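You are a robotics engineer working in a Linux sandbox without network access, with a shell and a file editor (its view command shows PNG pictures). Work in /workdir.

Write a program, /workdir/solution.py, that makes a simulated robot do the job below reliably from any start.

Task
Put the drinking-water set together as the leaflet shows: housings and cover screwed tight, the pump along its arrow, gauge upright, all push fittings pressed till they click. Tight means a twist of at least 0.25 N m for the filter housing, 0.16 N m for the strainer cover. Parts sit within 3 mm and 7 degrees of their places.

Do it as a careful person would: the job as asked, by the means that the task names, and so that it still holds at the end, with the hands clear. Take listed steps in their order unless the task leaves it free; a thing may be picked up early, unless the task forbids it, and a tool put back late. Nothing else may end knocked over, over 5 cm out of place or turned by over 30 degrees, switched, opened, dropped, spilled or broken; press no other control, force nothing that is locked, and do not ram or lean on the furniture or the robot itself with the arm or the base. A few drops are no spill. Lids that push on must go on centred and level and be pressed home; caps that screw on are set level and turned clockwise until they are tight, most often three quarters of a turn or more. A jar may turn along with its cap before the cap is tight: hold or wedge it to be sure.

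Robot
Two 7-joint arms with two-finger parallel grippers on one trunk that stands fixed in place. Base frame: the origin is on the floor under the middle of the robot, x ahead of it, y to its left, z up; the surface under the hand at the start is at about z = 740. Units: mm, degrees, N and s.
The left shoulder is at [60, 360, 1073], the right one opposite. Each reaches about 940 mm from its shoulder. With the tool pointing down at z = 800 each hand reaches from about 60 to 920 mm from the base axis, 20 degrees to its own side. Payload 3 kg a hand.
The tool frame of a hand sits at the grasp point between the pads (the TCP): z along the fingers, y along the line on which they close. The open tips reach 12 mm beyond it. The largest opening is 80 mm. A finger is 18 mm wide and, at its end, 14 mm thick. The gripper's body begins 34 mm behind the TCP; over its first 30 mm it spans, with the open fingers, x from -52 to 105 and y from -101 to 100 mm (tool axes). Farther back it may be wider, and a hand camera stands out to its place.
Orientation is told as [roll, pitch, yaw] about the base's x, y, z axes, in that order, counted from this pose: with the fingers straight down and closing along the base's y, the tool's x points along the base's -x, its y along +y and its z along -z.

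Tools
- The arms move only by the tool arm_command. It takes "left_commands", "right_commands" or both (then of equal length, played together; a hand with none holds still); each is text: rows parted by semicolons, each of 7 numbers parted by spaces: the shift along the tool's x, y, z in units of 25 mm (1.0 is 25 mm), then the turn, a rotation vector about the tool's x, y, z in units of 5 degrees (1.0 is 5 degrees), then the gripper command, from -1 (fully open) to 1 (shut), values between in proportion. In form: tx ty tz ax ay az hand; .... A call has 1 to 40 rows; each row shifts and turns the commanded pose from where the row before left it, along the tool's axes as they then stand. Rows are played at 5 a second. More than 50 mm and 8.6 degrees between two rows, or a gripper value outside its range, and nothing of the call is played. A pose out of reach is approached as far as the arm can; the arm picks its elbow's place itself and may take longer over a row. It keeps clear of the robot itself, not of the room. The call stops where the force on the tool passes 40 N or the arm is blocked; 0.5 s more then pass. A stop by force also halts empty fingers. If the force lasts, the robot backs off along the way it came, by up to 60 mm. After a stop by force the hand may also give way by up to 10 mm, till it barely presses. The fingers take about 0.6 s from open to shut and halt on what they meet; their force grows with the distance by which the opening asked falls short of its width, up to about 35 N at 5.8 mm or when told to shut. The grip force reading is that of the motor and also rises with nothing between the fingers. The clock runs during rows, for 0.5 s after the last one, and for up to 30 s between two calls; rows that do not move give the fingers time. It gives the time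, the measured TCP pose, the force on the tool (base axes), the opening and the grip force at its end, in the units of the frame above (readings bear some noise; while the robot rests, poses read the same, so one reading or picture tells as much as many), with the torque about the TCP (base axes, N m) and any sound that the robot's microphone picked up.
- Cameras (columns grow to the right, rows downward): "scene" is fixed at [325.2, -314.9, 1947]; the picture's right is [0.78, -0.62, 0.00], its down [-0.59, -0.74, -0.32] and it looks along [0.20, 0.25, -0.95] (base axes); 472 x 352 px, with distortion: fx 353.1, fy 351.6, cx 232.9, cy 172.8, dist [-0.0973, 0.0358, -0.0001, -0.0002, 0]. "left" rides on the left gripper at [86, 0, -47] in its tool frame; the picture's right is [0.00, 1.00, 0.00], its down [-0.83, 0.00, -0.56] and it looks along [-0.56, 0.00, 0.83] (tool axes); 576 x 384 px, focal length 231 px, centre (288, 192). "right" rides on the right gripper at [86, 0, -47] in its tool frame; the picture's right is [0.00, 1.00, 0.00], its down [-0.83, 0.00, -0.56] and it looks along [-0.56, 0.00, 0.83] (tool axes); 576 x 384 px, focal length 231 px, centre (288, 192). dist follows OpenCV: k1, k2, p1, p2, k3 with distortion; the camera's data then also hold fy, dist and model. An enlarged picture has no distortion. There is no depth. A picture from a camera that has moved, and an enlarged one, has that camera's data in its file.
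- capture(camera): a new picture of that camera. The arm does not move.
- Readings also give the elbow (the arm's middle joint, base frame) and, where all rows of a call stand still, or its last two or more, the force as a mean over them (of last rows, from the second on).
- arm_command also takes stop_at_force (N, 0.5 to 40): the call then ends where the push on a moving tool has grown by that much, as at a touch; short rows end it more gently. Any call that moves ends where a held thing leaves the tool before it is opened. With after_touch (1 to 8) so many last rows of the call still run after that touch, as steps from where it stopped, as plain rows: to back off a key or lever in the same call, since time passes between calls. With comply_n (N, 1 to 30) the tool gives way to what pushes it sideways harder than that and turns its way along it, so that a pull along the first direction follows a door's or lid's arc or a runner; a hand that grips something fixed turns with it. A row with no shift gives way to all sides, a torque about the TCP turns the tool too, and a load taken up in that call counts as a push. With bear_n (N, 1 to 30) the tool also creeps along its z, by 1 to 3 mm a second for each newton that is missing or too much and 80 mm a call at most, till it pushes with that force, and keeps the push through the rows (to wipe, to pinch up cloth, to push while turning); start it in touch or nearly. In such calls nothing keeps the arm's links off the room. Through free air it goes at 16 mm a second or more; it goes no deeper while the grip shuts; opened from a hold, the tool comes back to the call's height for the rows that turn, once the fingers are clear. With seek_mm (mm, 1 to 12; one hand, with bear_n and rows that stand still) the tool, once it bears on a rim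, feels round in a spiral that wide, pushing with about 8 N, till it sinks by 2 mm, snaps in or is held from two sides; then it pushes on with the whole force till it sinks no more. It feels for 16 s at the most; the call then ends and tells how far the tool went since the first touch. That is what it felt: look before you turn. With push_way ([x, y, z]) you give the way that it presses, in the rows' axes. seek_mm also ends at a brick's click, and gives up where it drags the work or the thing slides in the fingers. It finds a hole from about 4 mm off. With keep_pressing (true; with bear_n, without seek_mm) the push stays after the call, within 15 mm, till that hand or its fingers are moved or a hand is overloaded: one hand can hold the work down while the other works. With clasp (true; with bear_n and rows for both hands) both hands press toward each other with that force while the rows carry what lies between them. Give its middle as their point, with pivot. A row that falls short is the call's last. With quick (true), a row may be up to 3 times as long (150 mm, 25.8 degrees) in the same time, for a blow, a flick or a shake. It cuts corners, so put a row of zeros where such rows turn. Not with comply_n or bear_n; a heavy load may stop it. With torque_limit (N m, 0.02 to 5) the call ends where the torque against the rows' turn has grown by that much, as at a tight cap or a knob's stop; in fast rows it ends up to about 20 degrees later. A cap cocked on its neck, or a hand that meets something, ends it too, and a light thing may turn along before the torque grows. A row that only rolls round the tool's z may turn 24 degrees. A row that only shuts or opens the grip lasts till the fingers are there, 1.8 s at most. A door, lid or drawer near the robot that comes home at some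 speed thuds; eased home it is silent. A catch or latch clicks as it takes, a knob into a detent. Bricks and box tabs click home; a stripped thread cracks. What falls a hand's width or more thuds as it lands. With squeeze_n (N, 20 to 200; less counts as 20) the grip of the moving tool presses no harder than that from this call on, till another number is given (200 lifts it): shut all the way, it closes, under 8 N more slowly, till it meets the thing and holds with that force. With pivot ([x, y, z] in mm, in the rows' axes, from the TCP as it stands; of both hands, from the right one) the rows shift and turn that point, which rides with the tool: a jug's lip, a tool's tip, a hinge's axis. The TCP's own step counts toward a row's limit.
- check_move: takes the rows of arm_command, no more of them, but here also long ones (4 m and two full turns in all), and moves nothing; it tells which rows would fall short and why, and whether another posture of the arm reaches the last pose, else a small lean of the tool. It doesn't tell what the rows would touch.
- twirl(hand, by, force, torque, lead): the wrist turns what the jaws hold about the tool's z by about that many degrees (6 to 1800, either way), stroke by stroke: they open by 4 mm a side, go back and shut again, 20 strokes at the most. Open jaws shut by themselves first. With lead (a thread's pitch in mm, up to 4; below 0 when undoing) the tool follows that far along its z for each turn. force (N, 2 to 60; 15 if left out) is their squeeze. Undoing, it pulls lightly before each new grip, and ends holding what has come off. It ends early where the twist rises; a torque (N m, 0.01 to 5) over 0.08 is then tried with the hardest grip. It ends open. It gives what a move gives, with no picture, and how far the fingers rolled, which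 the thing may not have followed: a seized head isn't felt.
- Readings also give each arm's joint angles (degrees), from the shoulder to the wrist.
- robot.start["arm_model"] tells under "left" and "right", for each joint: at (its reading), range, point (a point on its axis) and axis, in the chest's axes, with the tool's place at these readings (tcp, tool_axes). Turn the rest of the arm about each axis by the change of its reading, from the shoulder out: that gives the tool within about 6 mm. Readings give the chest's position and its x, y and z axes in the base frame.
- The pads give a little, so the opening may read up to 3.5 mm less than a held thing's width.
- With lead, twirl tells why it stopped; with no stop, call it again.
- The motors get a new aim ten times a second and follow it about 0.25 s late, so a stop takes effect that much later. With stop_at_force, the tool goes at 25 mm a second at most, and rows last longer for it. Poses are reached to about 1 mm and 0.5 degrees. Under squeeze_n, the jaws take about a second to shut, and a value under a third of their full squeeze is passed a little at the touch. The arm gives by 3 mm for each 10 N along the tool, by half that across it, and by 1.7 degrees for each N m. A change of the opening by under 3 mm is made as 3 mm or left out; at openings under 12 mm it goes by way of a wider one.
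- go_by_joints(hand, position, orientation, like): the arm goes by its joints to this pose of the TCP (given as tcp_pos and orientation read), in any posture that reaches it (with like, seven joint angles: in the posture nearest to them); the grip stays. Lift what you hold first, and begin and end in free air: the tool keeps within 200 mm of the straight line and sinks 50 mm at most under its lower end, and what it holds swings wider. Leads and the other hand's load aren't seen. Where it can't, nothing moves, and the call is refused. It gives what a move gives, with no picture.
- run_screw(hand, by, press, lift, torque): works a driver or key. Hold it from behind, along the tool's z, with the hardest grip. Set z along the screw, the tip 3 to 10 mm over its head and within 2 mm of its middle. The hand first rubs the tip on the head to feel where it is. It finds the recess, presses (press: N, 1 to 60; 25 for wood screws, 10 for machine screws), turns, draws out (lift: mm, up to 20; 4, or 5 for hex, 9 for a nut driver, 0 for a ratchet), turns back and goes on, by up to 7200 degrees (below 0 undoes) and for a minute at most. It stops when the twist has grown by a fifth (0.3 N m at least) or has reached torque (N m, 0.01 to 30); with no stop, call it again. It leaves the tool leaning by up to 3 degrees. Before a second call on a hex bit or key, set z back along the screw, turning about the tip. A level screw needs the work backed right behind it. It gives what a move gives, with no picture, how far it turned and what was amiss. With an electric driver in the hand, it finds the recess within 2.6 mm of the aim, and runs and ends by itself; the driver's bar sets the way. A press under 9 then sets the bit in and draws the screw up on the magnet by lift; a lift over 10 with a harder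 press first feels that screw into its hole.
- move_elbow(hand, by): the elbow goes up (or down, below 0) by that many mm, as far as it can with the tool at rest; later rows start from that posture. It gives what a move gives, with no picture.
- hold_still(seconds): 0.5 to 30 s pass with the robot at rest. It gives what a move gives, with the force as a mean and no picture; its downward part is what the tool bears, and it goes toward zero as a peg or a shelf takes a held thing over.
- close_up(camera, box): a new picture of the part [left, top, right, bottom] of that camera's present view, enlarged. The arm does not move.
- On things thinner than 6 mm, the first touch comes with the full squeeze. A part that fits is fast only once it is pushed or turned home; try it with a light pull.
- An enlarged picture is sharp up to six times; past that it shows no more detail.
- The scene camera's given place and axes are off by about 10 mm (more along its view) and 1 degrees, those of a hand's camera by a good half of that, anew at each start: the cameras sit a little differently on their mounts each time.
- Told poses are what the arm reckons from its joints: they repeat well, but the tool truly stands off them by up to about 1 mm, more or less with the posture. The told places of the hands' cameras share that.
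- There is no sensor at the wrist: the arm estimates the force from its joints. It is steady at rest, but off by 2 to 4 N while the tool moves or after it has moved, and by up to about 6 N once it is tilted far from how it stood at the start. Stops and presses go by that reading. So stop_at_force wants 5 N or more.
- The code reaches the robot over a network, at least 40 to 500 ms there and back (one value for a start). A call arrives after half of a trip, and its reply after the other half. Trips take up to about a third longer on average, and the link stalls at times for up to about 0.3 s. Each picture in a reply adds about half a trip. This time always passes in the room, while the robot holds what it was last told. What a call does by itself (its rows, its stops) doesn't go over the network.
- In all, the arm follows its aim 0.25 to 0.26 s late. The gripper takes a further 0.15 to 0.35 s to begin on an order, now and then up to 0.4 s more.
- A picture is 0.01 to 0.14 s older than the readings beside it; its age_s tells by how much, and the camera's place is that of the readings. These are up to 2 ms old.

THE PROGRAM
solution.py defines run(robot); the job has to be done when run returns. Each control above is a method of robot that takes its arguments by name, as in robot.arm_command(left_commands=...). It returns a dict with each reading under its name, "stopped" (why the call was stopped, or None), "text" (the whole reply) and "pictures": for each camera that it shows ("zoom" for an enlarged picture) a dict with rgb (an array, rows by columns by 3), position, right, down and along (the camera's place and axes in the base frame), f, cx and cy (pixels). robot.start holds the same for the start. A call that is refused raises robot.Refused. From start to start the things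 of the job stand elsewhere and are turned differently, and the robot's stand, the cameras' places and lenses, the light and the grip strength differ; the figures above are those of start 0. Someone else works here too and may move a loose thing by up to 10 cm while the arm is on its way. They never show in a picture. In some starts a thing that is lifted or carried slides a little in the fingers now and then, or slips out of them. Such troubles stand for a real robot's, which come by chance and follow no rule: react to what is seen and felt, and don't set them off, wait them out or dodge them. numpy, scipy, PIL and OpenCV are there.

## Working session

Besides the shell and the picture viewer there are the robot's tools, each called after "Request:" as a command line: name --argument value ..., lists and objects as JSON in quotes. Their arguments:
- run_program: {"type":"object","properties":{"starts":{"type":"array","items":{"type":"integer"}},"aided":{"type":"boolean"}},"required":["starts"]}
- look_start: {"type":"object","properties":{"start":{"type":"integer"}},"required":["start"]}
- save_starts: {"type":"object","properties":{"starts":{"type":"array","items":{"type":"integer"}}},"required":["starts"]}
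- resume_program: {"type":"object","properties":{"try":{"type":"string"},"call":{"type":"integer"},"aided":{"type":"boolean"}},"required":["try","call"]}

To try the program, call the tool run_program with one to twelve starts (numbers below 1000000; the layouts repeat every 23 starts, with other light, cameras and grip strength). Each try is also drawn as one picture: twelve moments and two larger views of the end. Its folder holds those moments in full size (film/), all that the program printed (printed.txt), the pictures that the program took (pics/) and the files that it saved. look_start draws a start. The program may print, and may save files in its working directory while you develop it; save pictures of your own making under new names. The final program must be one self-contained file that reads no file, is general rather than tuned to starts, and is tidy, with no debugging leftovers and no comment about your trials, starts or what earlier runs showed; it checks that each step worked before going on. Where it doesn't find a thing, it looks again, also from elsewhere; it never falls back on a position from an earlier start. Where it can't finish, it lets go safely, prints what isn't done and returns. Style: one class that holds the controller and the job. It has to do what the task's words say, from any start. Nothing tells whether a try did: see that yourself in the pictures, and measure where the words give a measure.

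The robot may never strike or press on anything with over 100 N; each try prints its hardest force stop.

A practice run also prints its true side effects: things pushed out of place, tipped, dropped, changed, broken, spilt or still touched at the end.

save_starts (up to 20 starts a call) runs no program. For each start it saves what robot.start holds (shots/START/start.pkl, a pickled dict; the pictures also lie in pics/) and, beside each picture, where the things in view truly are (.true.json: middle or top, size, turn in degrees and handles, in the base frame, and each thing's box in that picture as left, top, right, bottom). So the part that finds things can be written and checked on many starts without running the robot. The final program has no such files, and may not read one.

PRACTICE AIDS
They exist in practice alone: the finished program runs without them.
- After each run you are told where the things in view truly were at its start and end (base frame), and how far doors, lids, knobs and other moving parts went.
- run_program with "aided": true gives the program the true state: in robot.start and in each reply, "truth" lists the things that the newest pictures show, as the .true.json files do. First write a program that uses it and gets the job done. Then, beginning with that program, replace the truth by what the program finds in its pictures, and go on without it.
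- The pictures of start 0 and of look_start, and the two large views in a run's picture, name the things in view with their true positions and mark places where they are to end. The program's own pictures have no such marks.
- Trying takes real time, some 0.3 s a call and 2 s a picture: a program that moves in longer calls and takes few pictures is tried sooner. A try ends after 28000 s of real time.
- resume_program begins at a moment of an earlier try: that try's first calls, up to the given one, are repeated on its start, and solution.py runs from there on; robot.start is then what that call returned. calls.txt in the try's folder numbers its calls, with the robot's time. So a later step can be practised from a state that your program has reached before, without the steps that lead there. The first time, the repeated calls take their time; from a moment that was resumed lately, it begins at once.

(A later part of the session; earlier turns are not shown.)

View /tmp/m.png

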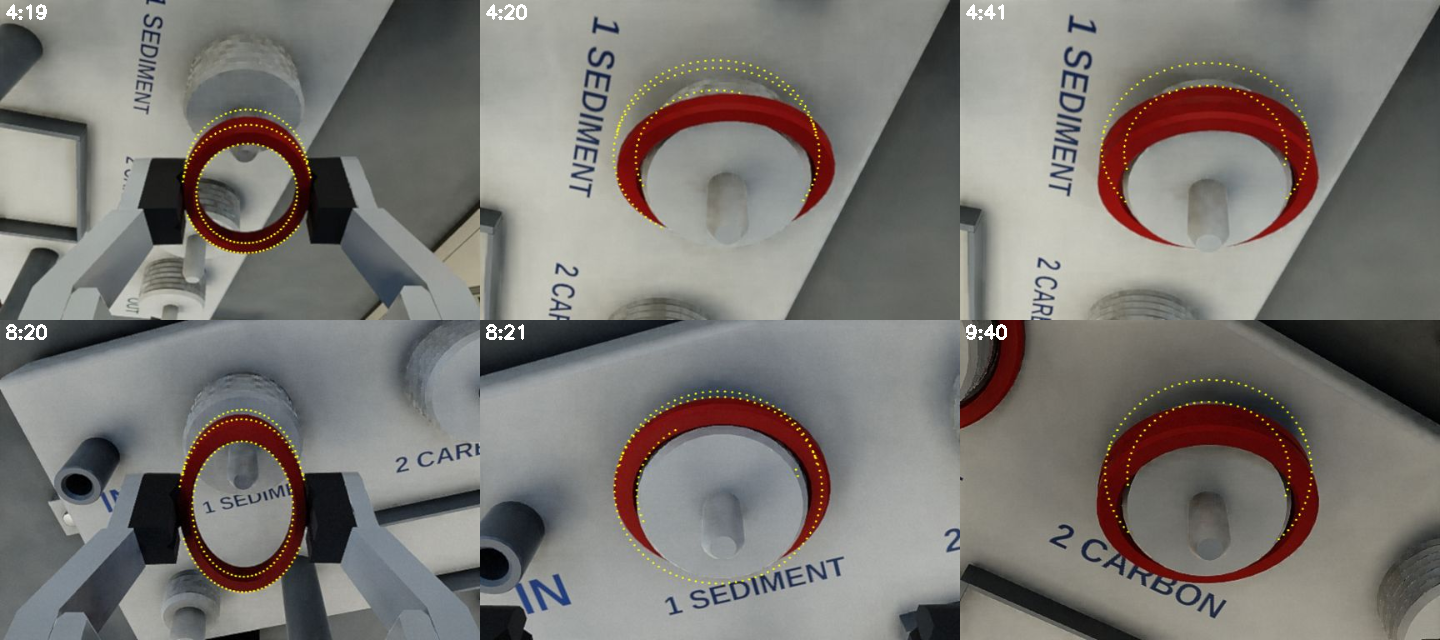

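```bash
cd /workdir
python3 - <<'EOF'
import cv2,glob,numpy as np
ims=[]
for s,ns in ((9,(187,)),(10,(14,17))):
    for n in ns:
        f=sorted(glob.glob('runs/039_start%d/f%03d_*.jpg'%(s,n)))[0]; im=cv2.resize(cv2.imread(f),(480,320)); cv2.putText(im,'%d:%d'%(s,n),(5,18),0,.6,(255,255,255),2); ims.append(im)
P=sorted(glob.glob('runs/039_start10/pics/*.png')); print(P[15:24])
for f in (P[2-0] if 'scene' in P[2] else P[0],P[20],P[21]): ims.append(cv2.resize(cv2.imread(f),(480,320)))
cv2.imwrite('/tmp/m.png',np.vstack([np.hstack(ims[:3]),np.hstack(ims[3:])]))
EOF
grep -h -A1 "> bring.*tail" runs/03[59]*/printed.txt | grep fit | awk '{printf "%s ",$4}'; echo; grep -h -A8 "> bring.*filter.*last True" runs/039*/printed.txt | grep -c fit;  grep -h -B1 "is_seated" runs/039*/printed.txt | grep -A1 fit | grep -v '^--' | paste - - | awk '{printf "%s:%s ",$4,substr($(NF-3),1,1)}' | head -c 1500
```

```text
['runs/039_start10/pics/035_left.png', 'runs/039_start10/pics/039_zoom.png', 'runs/039_start10/pics/050_right.png', 'runs/039_start10/pics/052_right.png', 'runs/039_start10/pics/055_zoom.png', 'runs/039_start10/pics/065_right.png', 'runs/039_start10/pics/067_right.png', 'runs/039_start10/pics/070_right.png', 'runs/039_start10/pics/072_right.png']
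0.48 0.62 0.52 0.72 0.68 0.58 0.66 0.73 0.60 0.00 0.68 0.59 0.44 0.67 0.52 0.42 0.65 0.44 0.18 0.56 0.42 0.66 0.62 0.66 0.66 0.61 0.60 0.60 0.65 0.44 0.04 0.27 0.28 0.28 0.28 0.28 0.28 0.27 0.28 0.28 0.27 0.27 0.27 
197
0.70:T 0.76:1 0.39:T 0.57:[ 0.76:T 0.76:[ 0.50:T 0.57:T 0.48:[ 0.72:[ 0.57:T 0.41:[ 0.57:T 0.64:T 0.60:[ 0.47:T 0.77:[ 0.48:T 0.58:[ 0.75:T 0.80:T 0.49:[ 0.61:[ 0.43:T 0.66:[ 0.55:[ 0.43:[ 0.60:[ 0.62:T 0.60:[ 0.49:[ 0.82:[ 0.62:[ 0.56:T 0.77:[ 0.78:[ 0.88:T 0.51:T 0.55:T 0.58:T 0.69:T 0.65:T 0.41:[ 0.68:T 0.69:[ 0.64:T 0.48:T 0.80:[ 0.37:F 0.60:[ 0.76:T 0.54:T 0.74:[ 0.80:0 0.55:0 0.59:[ 0.51:T 0.73:[ 0.52:[ 0.46:T 0.62:T 0.67:[ 0.58:0 0.53:[ 0.76:[ 0.71:T 0.68:[ 0.76:T 0.84:T 0.53:T 0.57:[ 0.50:[ 0.65:T 0.60:[ 0.43:T 0.57:T 0.65:[ 0.61:T 0.77:T 
```

View /tmp/m.png

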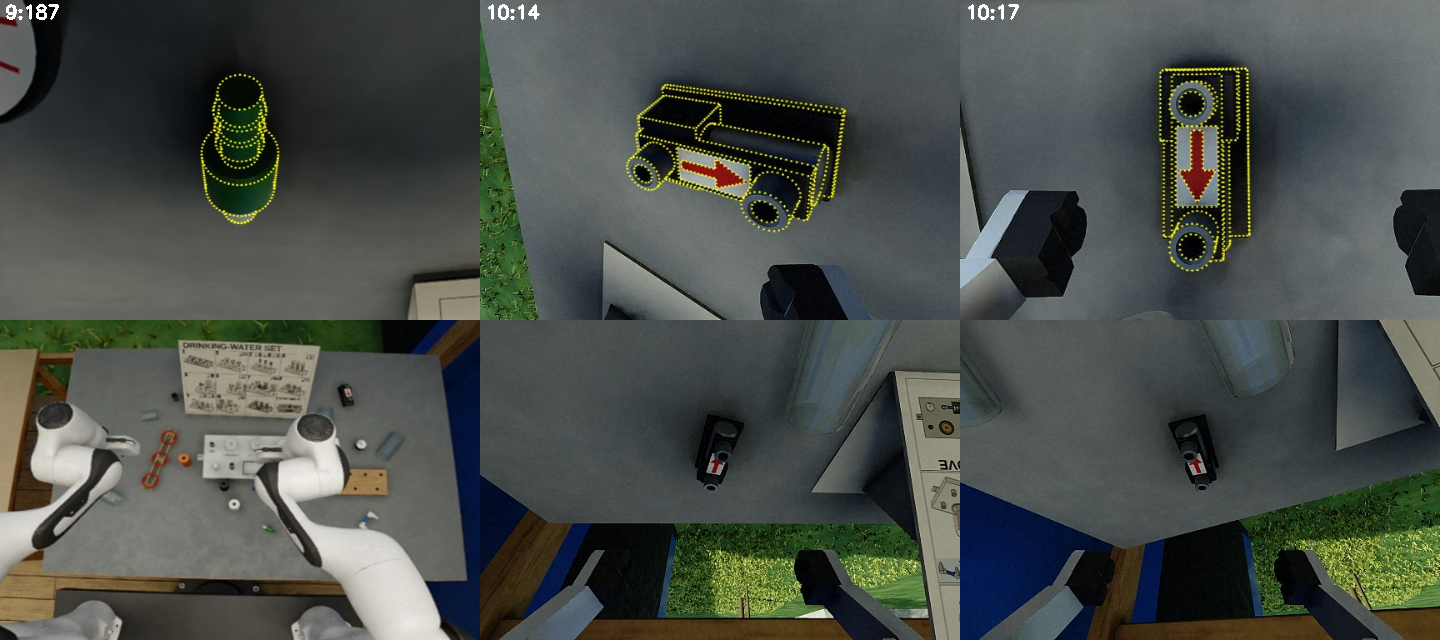

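```bash
cd /workdir && wc -l src/*.py
```

```text
   13 src/00_head.py
  190 src/10_geom.py
  167 src/20_models.py
  138 src/30_fit.py
  269 src/40_find.py
  101 src/50_arm.py
  242 src/60_room.py
  550 src/70_job.py
 1670 total
```

```bash
cd /workdir && cat src/70_job.py
```

```text
# ---------------------------------------------------------------- the controller and the job

SEARCH_ORDER = [BOARD, RING, RING, RING, RACK, PUMP, *CARTRIDGES[1:], LINK, LINK, *TAILS, GAUGE, CARTRIDGES[0], MESH,
                HOUSING, HOUSING, HOUSING, COVER]
PARKS = {hand: pose((380, -520 * side, 1080), DOWN) for hand, side in SIDES.items()}


class Assembler:
    """Works with one hand at a time while the other one is parked."""

    def __init__(self, robot):
        self.robot, self.now = robot, robot.start
        self.hand, self.held, self.clicks = None, None, 0
        self.openings = dict.fromkeys(SIDES, 80.0)
        self.mounts, self.plates = dict.fromkeys(SIDES, np.eye(4)), {}
        self.things, self.floor, self.bench = [], TABLE + 115, None

    # ------------------------------------------------------------ moving

    def call(self, control, **arguments):
        self.now = getattr(self.robot, control)(**arguments)
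        self.clicks += "snap" in str(self.now.get("heard"))
        return self.now["stopped"]

    def read(self, name):
        return np.array(self.now[f"{self.hand}_{name}"])

    def tool(self):
        return pose(self.read("tcp_pos"), Rotation.from_euler("xyz", self.read("orientation"), degrees=True).as_matrix() @ DOWN)

    def play(self, rows, **options):
        """Plays rows of shifts and turns with the grip as it is; tells why they were stopped, if they were."""
        rows = [[*row, 1 - self.openings[self.hand] / 40] for row in rows]
        for first in range(0, len(rows), 40):
            if self.call("arm_command", **{self.hand + "_commands": rows_text(rows[first:first + 40])}, **options):
                break
        return self.now["stopped"]

    def line(self, tool, stride=30.0, **options):
        return self.play(rows_through([self.tool(), tool], stride), **options)

    def settle(self, tool):
        for _ in range(3):
            if is_near(tool, self.tool(), 0.5, 0.35) or self.line(tool):
                break

    def jaws(self, opening, **options):
        if opening != self.openings[self.hand]:
            self.openings[self.hand] = opening
            self.play(np.zeros((2, 6)), **options)

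    def use(self, hand):
        if self.hand not in (None, hand):
            self.go(PARKS[self.hand])
        self.hand = hand

    def others(self, thing=None):
        return [other for other in self.things if other is not thing and not other.lost]

    def travel(self, poses):
        if self.play(rows_through([self.tool(), *poses], 30)):
            raise RuntimeError(f"the arm was stopped: {self.now['stopped']}")

    def go(self, tool, opening=None, detour=True):
        """Takes the tool up, over everything and down to a pose; up there the jaws go to the opening."""
        load = carry(inverse(self.held.grip), self.held.thing.sort.shape.hull) if self.held else np.zeros((0, 3))
        maps = height_maps(self.others(self.held and self.held.thing), self.floor)
        openings = [self.read("grip_width")] + [opening] * (opening is not None)
        path = plan_route(maps, self.hand, self.read("joint angles"), tool, openings, load)
        if path is None or not self.follow(path, opening):
            if not detour:
                raise RuntimeError("there is no way for the arm")
            self.go(pose((480, -250 * SIDES[self.hand], 1080), DOWN), opening, False)
            return self.go(tool, opening, False)
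        if not is_near(tool, self.tool(), 2, 1):
            self.travel([tool])

    def follow(self, path, opening):
        """Goes up to the start of a way and along it, in pieces that are nearly straight; tells whether it got there."""
        tools, start = arm_at(self.hand, path).tool, 0
        rise = tools[0, 2, 3] - self.tool()[2, 3]
        if rise > 4:
            self.travel([shifted(self.tool(), rise * Z)])
        if opening is not None:
            self.jaws(opening)
        for end in straight_pieces(tools[:, :3, 3]):
            angles = Rotation.from_matrix(tools[end, :3, :3] @ DOWN).as_euler("xyz", degrees=True)
            try:
                if self.call("go_by_joints", hand=self.hand, position=tools[end, :3, 3].tolist(), orientation=angles.tolist(), like=path[end].tolist()):
                    raise RuntimeError(f"the arm was stopped: {self.now['stopped']}")
            except self.robot.Refused:
                self.play(rows_through([self.tool(), *tools[end:start:-3][::-1]], 30))
            if not is_near(tools[end], self.tool(), 12, 6):
                return False
            start = end
        return True

    def go_to_best(self, tools, opening, others, extras=0.0, above=0.0):
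        """Goes, with the hand that it suits best, over the easiest of the tool poses; gives its number."""
        costs = tool_costs(height_maps(others, self.floor), tools, opening, opening) + extras + self.change_costs()[:, None]
        if not np.isfinite(costs.min()):
            raise RuntimeError("there is no room for the hand")
        side, number = np.unravel_index(costs.argmin(), costs.shape)
        self.use(list(SIDES)[side])
        self.go(shifted(tools[number], above * Z), None if self.held else opening)
        return number

    def change_costs(self):
        return np.array([0.0 if hand == self.hand else 0.8 for hand in SIDES])

    # ------------------------------------------------------------ looking

    def view_of(self, picture):
        view = make_view(picture, self.mounts[self.hand])
        view.blockers = [(finger_solids(self.read("grip_width"), 1.5), self.tool())]
        return view

    def look(self):
        return self.view_of(self.robot.capture(camera=self.hand)["pictures"][self.hand])

    def zoom(self, point, reach, thing=None):
        """An enlarged view round a point, in which all other things count as hiding what lies behind them."""
        camera = self.tool() @ CAMERA @ self.mounts[self.hand]
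        half = np.clip(FOCAL * reach / norm(point - camera[:3, 3]), 32, PICTURE[1] / 2) * PICTURE / PICTURE[1]
        centre = np.clip(pixels(Record(camera=camera, f=FOCAL, centre=PICTURE / 2), point), half, PICTURE - half)
        box = [int(value) for value in np.r_[centre - half, centre + half]]
        view = self.view_of(self.robot.close_up(camera=self.hand, box=box)["pictures"]["zoom"])
        view.blockers += [(other.sort.solids, other.frame) for other in self.others(thing) if norm(other.frame[:3, 3] - point) < 300]
        return view

    def measure(self, thing, spread=(4, 4, 0.7, 0.3, 0.3, 5)):
        """Takes a close look at a resting thing and corrects its pose; tells whether it was there."""
        sort = thing.sort
        view = self.zoom(carry(thing.frame, sort.shape.middle), 1.25 * sort.shape.reach + 10, thing)
        fit = max((fit_part([view], sort, frame, spread) for frame in twins(sort, thing.frame)), key=lambda fit: fit.score)
        if sort is GAUGE:
            fit = fit_part([view], sort, face_label(view, fit.frame), spread)
        if fit.score > sort.plain:
            thing.frame = fit.frame
        return fit.score > sort.plain

    def sight_seat(self, view, step, held=None):
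        """Corrects where this hand takes the plate to be, from a view of a step's place."""
        blockers = [blocker for blocker in view.blockers if blocker[0] is not BASE.solids] + ([(held.sort.solids, held.frame)] if held else [])
        plate = self.plates[self.hand]
        fit = fit_pose([Record(**{**vars(view), "blockers": blockers})], PLATE, plate, (1.2, 1.2, 0.6, 0.05, 0.05, 0.1),
                       pivot=carry(plate, (*step.at, 20)), spans=(4, 2, 1.5), contrast=7.0, guesses=100)
        return fit.frame if fit.score > 0.3 else plate

    def overview(self, hand, middle):
        """Views of one side of the table, and of the plate from round about."""
        side, views = SIDES[hand], []
        self.use(hand)
        for point, bearing, slant, distance in (((500, middle[1] - 20 * side, TABLE), 10, 8, 390), ((500, middle[1] - 380 * side, TABLE), 0, 5, 420),
                                                ((800, middle[1] - 380 * side, TABLE), 0, 32, 470), ((820, middle[1] - 80 * side, TABLE), 12, 30, 440),
                                                (middle, -20, 48, 260), (middle, 70, 40, 270), (middle, 130, 20, 290)):
            tool = looking(point, bearing * side, slant, distance)
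            if np.isfinite(tool_costs(height_maps(self.others(), self.floor), tool[None], 80, 80)[list(SIDES).index(hand), 0]):
                self.go(tool, 80.0)
                views.append(self.look())
        return views

    def look_round(self, point, count=2):
        """Views of a point from different sides."""
        ways = np.array([(bearing, slant, distance) for bearing in range(0, 360, 30) for slant in (10, 25, 40) for distance in (260, 360)], float)
        tools, extras, views = np.array([looking(point, *way) for way in ways]), ways[:, 1] / 30 + ways[:, 2] / 100, []
        for _ in range(count):
            number = self.go_to_best(tools, 80.0, self.others(), extras)
            extras = extras + 3 * ramp(np.abs(wrap(ways[:, 0] - ways[number, 0])), 90, 0)
            views.append(self.look())
        return views

    def prepare(self, views, thing=None):
        """Sorts the pixels of views by colour, leaving out the known things."""
        for view in views:
            view.blockers[1:] = [(other.sort.solids, other.frame) for other in self.others(thing) if other.sort.name in (BASE.name, LEAFLET.name, BOARD.name)]
            paint(view, self.bench)
        for other in self.others(thing):
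            if other.sort is not RACK or thing is None or thing.sort is not RING:
                set_aside(views, other.sort.solids, other.frame)
        return views

    def survey(self):
        """Finds the plate, gauges both cameras on it and finds everything else."""
        for hand in SIDES:
            self.use(hand)
        for point in ((560, -60, TABLE), (640, -200, TABLE), (640, 100, TABLE)):
            self.go(looking(point, 10, 10, 400))
            view = self.look()
            found = fit_pose([view], PLATE, find_plate(view), (10, 10, 6, 0.7, 0.7, 1.2), spans=(20, 10, 5, 3), guesses=1500)
            if found.score > 0.42:
                break
        else:
            raise RuntimeError("the base plate wasn't found")
        plate, views = pose(np.append(found.frame[:2, 3], PLATE_TOP), turn(heading(found.frame[:3, 0]) * Z)), []
        for hand in ("right", "left"):
            own = self.overview(hand, plate[:3, 3])
            gauged = calibrate(own, plate)
            if gauged is None:
                raise RuntimeError("the base plate can't be measured")
            self.mounts[hand], self.plates[hand] = gauged.mount, gauged.plate
            for view in own:
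                view.camera = view.told @ gauged.mount
            views += own[:4]
        self.bench = plate[:2, 3] + np.array([(-410, -690), (420, 690)])
        self.note(BASE, self.plates["right"])
        self.note(LEAFLET, find_leaflet(self.prepare(views), plate).frame)
        self.prepare(views)
        for sort in SEARCH_ORDER:
            hit = match(views, sort, sort.rests[:1 + sort.shape.clear], sort.level, self.bench)
            if hit and not hit.sure:
                views += self.prepare(self.look_round(hit.frame[:3, 3]))
            if not (hit and hit.sure):
                hit = match(views, sort, sort.rests, sort.level, self.bench)
            self.note(sort, hit.frame if hit and hit.sure else None)
            if hit and hit.sure:
                set_aside(views, sort.solids, hit.frame)
        self.floor = TABLE

    def note(self, sort, frame):
        self.things.append(Record(sort=sort, frame=frame, lost=frame is None, loose=bool(sort.holds), doubts=np.zeros(2 * len(sort.holds))))

    def best_match(self, views, sort):
        hits = filter(None, (match(views, sort, sort.rests, level, self.bench) for level in {sort.level, TABLE}))
        return max(hits, key=lambda hit: hit.share + 1.5 * hit.score, default=None)

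    def seek(self, thing):
        """Looks for a thing that isn't where it was expected: first near by, then all over the table."""
        print(f"looking for the {thing.sort.name}")
        thing.lost, self.floor, views, seen = True, TABLE + 115, [], []
        try:
            for attempt in range(thing.frame is None, 3):
                if attempt:
                    hand = sorted(SIDES, key=lambda hand: thing.frame is None or norm(thing.frame[:3, 3] - SHOULDERS[hand]))[attempt - 1]
                    views += self.prepare(self.overview(hand, self.plates[hand][:3, 3]), thing)
                else:
                    seen.append(np.append(thing.frame[:2, 3], TABLE))
                    views += self.prepare(self.look_round(seen[-1]), thing)
                hit = self.best_match(views, thing.sort)
                if hit and all(norm(hit.frame[:3, 3] - point) > 100 for point in seen):
                    seen.append(hit.frame[:3, 3])
                    views += self.prepare(self.look_round(seen[-1]), thing)
                    hit = self.best_match(views, thing.sort)
                if hit and hit.sure:
                    thing.frame, thing.lost = hit.frame, False
                    return
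        finally:
            self.floor = TABLE

    # ------------------------------------------------------------ deciding

    def goal_of(self, step, height=None, plate=None):
        return (self.plates["right"] if plate is None else plate) @ pose((*step.at, step.release if height is None else height))

    def built_before(self, step):
        """The parts that will stand on the plate by the time of a step."""
        return [Record(sort=earlier.sort, frame=self.goal_of(earlier, earlier.seat)) for earlier in STEPS[:step.number]]

    def leg_for(self, thing, step, others, lay=False):
        sort = thing.sort
        start = pick_costs(others, thing)
        starting = start.costs + thing.doubts + np.repeat(self.change_costs(), len(sort.holds))
        leg = plan_leg(others + self.built_before(step) * lay, sort, sort.holds, starting, self.goal_of(step), lay)
        return leg and Record(**vars(leg), thing=thing, step=step, tool=start.tools[leg.mode], act=self.bring)

    def move_for(self, thing, step, others, lay=False):
        """A carry for a thing, or else a push after which it can be taken."""
        leg = self.leg_for(thing, step, others, lay)
        if leg or np.isfinite(pick_cost(others, thing)):
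            return leg
        push = plan_push(others, thing)
        return push and Record(**vars(push), thing=thing, last=False, act=self.shove)

    def next_move(self, things, step, lay=False):
        """The best next move for any of the like things, or one that takes a neighbour out of their way."""
        legs = [self.leg_for(thing, step, self.others(thing), lay) for thing in things]
        if any(legs):
            return min(filter(None, legs), key=lambda leg: leg.cost)
        for thing in things:
            others, places = self.others(thing), np.array([thing.frame[:3, 3], self.goal_of(step)[:3, 3]])
            near = sorted((other for other in others if other.loose), key=lambda other: norm(other.frame[:3, 3] - places).min())[:4]
            for plan in (self.leg_for, self.move_for):
                for gone in [[]] + [[other] for other in near] + [near]:
                    move = plan(thing, step, [other for other in others if not any(other is one for one in gone)], lay)
                    if move and not gone:
                        return move
                    for other in gone if move else ():
                        aside = self.leg_for(other, last_step(other.sort), self.others(other), lay=True)
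                        if aside:
                            return aside
        return None

    # ------------------------------------------------------------ handling

    def approach(self, move, opening):
        """Comes over a thing and checks on it; gives the tool's pose for the move, or None if it has to be planned anew."""
        thing, expected = move.thing, move.thing.frame
        self.use(move.hand)
        self.go(shifted(backed_off(move.tool), 35 * Z), opening)
        if not self.measure(thing):
            self.seek(thing)
        elif is_near(expected, thing.frame, 5, 7):
            return thing.frame @ inverse(expected) @ move.tool
        return None

    def shove(self, push):
        tool = self.approach(push, push.opening)
        if tool is not None:
            tool = pose(np.append(tool[:2, 3], push.tool[2, 3]), push.tool[:3, :3])
            self.line(shifted(tool, 60 * Z))
            self.line(tool, 5, stop_at_force=10)
            if self.tool()[2, 3] < tool[2, 3] + 3:
                way = push.end[:3, 3] - push.tool[:3, 3]
                self.line(shifted(self.tool(), way), 4, stop_at_force=14)
                self.line(shifted(self.tool(), -4 * unit(way)))
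                push.thing.frame = push.target
            self.line(shifted(self.tool(), 70 * Z))
            self.seek(push.thing)

    def take(self, leg):
        """Picks a thing up; tells whether it is held."""
        thing, hold = leg.thing, leg.hold
        tool = self.approach(leg, hold.opening)
        if tool is None:
            return False
        self.line(backed_off(tool))
        self.settle(backed_off(tool))
        for _ in range(2):
            if not self.line(tool, 5, stop_at_force=9):
                self.settle(tool)
                break
        if is_near(tool, self.tool(), 3, 3):
            self.jaws(RING_SQUASHED if thing.sort is RING else 0.0, squeeze_n=thing.sort.squeeze)
            if thing.sort is RING or abs(self.read("grip_width") - hold.width + 1) < 4.5:
                grip = hold.frame @ pose((inverse(tool) @ self.tool())[:3, 3] * (1, 0, 1))
                self.held = Record(thing=thing, grip=grip, width=self.read("grip_width"))
                self.line(backed_off(self.tool(), 15), 5)
                return True
            self.jaws(hold.opening)
        thing.doubts[leg.mode] += 3
        self.line(backed_off(self.tool()))
        return False

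    def check_hold(self, reach):
        """Corrects how the held thing sits in the fingers; gives the view, or None if the thing is gone."""
        thing, tool = self.held.thing, self.tool()
        sort, thing.frame = thing.sort, tool @ inverse(self.held.grip)
        if self.read("grip_width") < self.held.width - 6:
            return None
        view = self.zoom(carry(thing.frame, sort.shape.middle) - reach / 2 * Z, 1.15 * sort.shape.reach + reach / 2 + 8, thing)
        squash = np.diag([1, self.held.width / (2 * sort.solids[0].half[0]) if sort is RING else 1, 1, 1])
        firm, slid = (fit_part([view], sort, thing.frame @ squash, spread, spans, axes=tool[:3, :3], pivot=tool[:3, 3], guesses=guesses)
                      for spread, spans, guesses in (((1.2, 0.7, 1.2, 0.5, 1, 0.5), (3, 2, 1.5), 100), ((6, 0.7, 6, 1, 8, 1), (14, 6, 3, 1.5), 2000)))
        fit = slid if slid.score > firm.score + 0.06 else firm
        if fit.score > sort.plain:
            thing.frame = fit.frame @ inverse(squash)
            self.held.grip = inverse(thing.frame) @ tool
        return view if fit.score > sort.plain or sort is not RING else None

    def replan_held(self, leg, lay):
        sort = leg.thing.sort
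        holds = [Record(**{**vars(leg.hold), "frame": self.held.grip})] + sort.holds
        starting = np.where(np.arange(2 * len(holds)) == len(holds) * list(SIDES).index(self.hand), 0, np.inf)
        new = plan_leg(self.others(leg.thing), sort, holds, starting, self.goal_of(leg.step), lay)
        if new is None:
            raise RuntimeError(f"the {sort.name} sits badly in the fingers")
        leg.hold, leg.last, leg.target = new.hold, new.last, new.target

    def bring(self, leg):
        """Carries a thing to its place or to a spot on the table; tells whether it is at its place."""
        thing, step, misses = leg.thing, leg.step, 0
        if not self.take(leg):
            return False
        for _ in range(8):
            hover = step.entry + 8 - step.release if leg.last else 20
            self.go(shifted(leg.target @ self.held.grip, hover * Z))
            view = self.check_hold(25)
            if view is None:
                raise RuntimeError(f"the {thing.sort.name} has slipped out")
            if not is_near(leg.hold.frame, self.held.grip, 5, 5):
                self.replan_held(leg, not leg.last)
                continue
            target = leg.target
            if leg.last:
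                target = self.sight_seat(view, step, thing) @ inverse(self.plates["right"]) @ target
            if self.lower(target @ self.held.grip, hover, misses) or not leg.last:
                self.let_go(leg.hold.release)
                thing.frame = target
                return leg.last and self.is_seated(thing, step)
            self.line(shifted(target @ self.held.grip, hover * Z), 8)
            misses += 1
            if misses == 3:
                thing.doubts[leg.mode] += 6
                self.replan_held(leg, True)
        raise RuntimeError(f"the {thing.sort.name} can't be put down")

    def lower(self, tool, hover, feel):
        """Sets the held thing straight down; with feel, it feels round for the way in. Tells whether it got down."""
        self.settle(shifted(tool, hover * Z))
        if hover > 40 and not self.line(shifted(tool, 14 * Z), 4, stop_at_force=8):
            self.settle(shifted(tool, 14 * Z))
        for attempt in range(2):
            if attempt and feel:
                self.play(np.zeros((2, 6)), bear_n=8, seek_mm=4, push_way=(-self.tool()[2, :3]).tolist())
            self.line(shifted(self.tool(), (tool[2, 3] - 3 - self.tool()[2, 3]) * Z), 2, stop_at_force=7)
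            if self.tool()[2, 3] < tool[2, 3] + 3:
                return True
        return False

    def let_go(self, opening):
        self.jaws(opening)
        self.held = None
        self.line(backed_off(self.tool()), 12)
        self.line(shifted(self.tool(), 25 * Z))

    def is_seated(self, thing, step):
        """Looks whether a part that was let go sits at its place."""
        thing.frame = seat = shifted(thing.frame, ((step.release if step.finish else step.seat) - step.release - (step.finish == "press")) * Z)
        if not self.measure(thing, (1.5, 1.5, 1.5, 1, 1, 2)):
            self.seek(thing)
            return False
        return is_near(seat, thing.frame, 4, 5)

    def screw(self, thing, step):
        """Turns a housing or the cover down, stroke by stroke, till it is tight; tells whether it is."""
        hold = thing.sort.holds[0]
        opening, yaws = hold.width + 18.0, np.arange(0, 360, 10)
        tools = self.goal_of(step, step.seat) @ pose(axes=about(2, yaws)) @ hold.frame
        free = headroom(height_maps(self.others(thing), filled=thing)[:1], hand_points(tools, opening))[0] > 0
        arcs = np.array([np.abs(wrap(yaws[~free] - yaw)).min(initial=110) - 10 for yaw in yaws])
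        seventh = np.array([posture(hand, tools).joints[:, 6] for hand in SIDES])
        arcs = np.minimum(arcs, np.minimum(seventh - LIMITS[0, 6], LIMITS[1, 6] - seventh) - 35)
        number = self.go_to_best(tools, opening, self.others(thing), np.where(arcs >= 20, -arcs / 15, np.inf), above=55)
        arc = arcs[list(SIDES).index(self.hand), number]
        plate = self.sight_seat(self.zoom(carry(self.plates[self.hand], (*step.at, 20)), 110, thing), step, thing)
        start = shifted(plate @ inverse(self.plates["right"]) @ tools[number] @ pose(axes=turn(-arc * Z)), (step.release - step.seat) * Z)
        self.line(shifted(start, 40 * Z))
        self.line(start, 5, stop_at_force=9)
        turned, tight = 0.0, False
        for _ in range(int(1900 / arc / 2) + 3):
            if tight or not is_near(start, self.tool(), 4, 3):
                break
            self.settle(start)
            stopped = self.call("twirl", hand=self.hand, by=float(2 * arc), force=30, torque=step.torque, lead=THREAD_PITCH)
            rolled, self.openings[self.hand] = self.now.get("fingers rolled", 0), float(self.read("grip_width"))
            turned, tight = turned + rolled, "torque asked" in str(stopped)
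            if self.read("grip_width") < hold.width + 8:
                self.jaws(opening)
            if not tight:
                start[2, 3] = max(tools[0, 2, 3], start[2, 3] - THREAD_PITCH * rolled / 360)
                self.play(np.tile([0, 0, 0, 0, 0, -rolled / 50], (10, 1)))
                self.line(start)
        self.line(shifted(self.tool(), 55 * Z), 15)
        return tight and turned > 700

    def press(self, thing, step):
        """Presses a fitting home with the shut fingertips; tells whether it clicked."""
        leans = [np.eye(3)] + [turn(tilt * axis) for tilt in (6, 12, 20) for axis in (X, -X, Y, -Y)]
        axes = np.array([turn(yaw * Z) @ DOWN @ lean for yaw in range(0, 360, 15) for lean in leans])
        tilts = angle_between(axes[:, :, 2], -Z)
        for point in thing.sort.presses * 2:
            if self.clicks:
                break
            top = carry(self.goal_of(step, step.seat), point)
            tools = pose(top - 12.3 * axes[:, :, 2], axes)
            clear = headroom(height_maps([thing])[:1], hand_points(shifted(tools, 9 * Z), 0))[0] > 0
            tool = tools[self.go_to_best(tools, 0.0, self.others(thing), np.where(clear, tilts / 6, np.inf), above=20)]
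            plate = self.sight_seat(self.zoom(top - 25 * Z, 70, thing), step, thing)
            tool = plate @ inverse(self.plates["right"]) @ tool
            self.settle(shifted(tool, 15 * Z))
            self.line(shifted(tool, -4 * Z), 2, stop_at_force=6)
            for force in (16, 24, 30):
                if not self.clicks:
                    self.play(np.zeros((8, 6)), bear_n=force, push_way=(-self.tool()[2, :3]).tolist())
            self.line(shifted(self.tool(), 25 * Z), 10)
        return self.clicks > 0

    # ------------------------------------------------------------ the job

    def carry_out(self, move):
        """Makes a move; after a mishap the hand is emptied and lifted."""
        try:
            return move.act(move)
        except RuntimeError as mishap:
            print(mishap)
        self.play(np.zeros((3, 6)))
        if self.held and self.check_hold(25):
            move.thing.doubts[move.mode] += 4
            self.set_down()
        self.held = None
        self.seek(move.thing)
        return False

    def set_down(self):
        """Puts the held thing on the table as it is."""
        thing, axes = self.held.thing, (self.tool() @ inverse(self.held.grip))[:3, :3]
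        spots = lay_poses(height_maps(self.others(thing)), thing.sort)
        tools = np.array([resting(thing.sort.shape, axes, spot[:3, 3], TABLE) for spot in spots]) @ self.held.grip
        only = np.array([[0.0 if hand == self.hand else np.inf] for hand in SIDES])
        tool = tools[self.go_to_best(tools, self.openings[self.hand], self.others(thing), only, above=20)]
        self.lower(tool, 20, False)
        thing.frame = self.tool() @ inverse(self.held.grip)
        self.let_go(min(80.0, float(self.read("grip_width")) + 20))

    def clear_the_back(self):
        """Brings forward the parts that the growing set would shut in."""
        fixed = [thing for thing in self.others() if not thing.loose]
        for thing in sorted((thing for thing in self.others() if thing.loose), key=lambda thing: -thing.sort.shape.reach):
            step = last_step(thing.sort)
            for _ in range(7):
                if thing.lost or pick_cost(fixed + self.built_before(step), thing) < min(pick_cost(fixed, thing), 20) + 3:
                    break
                move = self.next_move([thing], step, lay=True)
                if move is None:
                    break
                self.carry_out(move)

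    def mount(self, step):
        """Does one step of the leaflet; tells whether it is done."""
        for _ in range(14):
            things = [thing for thing in self.things if thing.sort is step.sort and thing.loose]
            if all(thing.lost for thing in things):
                self.seek(things[0])
            move = self.next_move([thing for thing in things if not thing.lost], step)
            if move is None:
                return False
            self.clicks = 0
            if self.carry_out(move):
                done = step.finish is None or getattr(self, step.finish)(move.thing, step)
                move.thing.frame, move.thing.loose = self.goal_of(step, step.seat), False
                return done
        return False

    def run(self):
        undone = list(STEPS)
        try:
            self.survey()
            self.clear_the_back()
            for step in STEPS:
                if self.mount(step):
                    undone = [other for other in undone if other is not step]
                    print(f"{step.sort.name}: in place")
            self.go(PARKS[self.hand])
        except (RuntimeError, self.robot.Refused) as trouble:
            print(f"stopped: {trouble}")
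        print("not done: " + ", ".join(step.sort.name for step in undone) if undone else "the set is together")


def run(robot):
    Assembler(robot).run()
```

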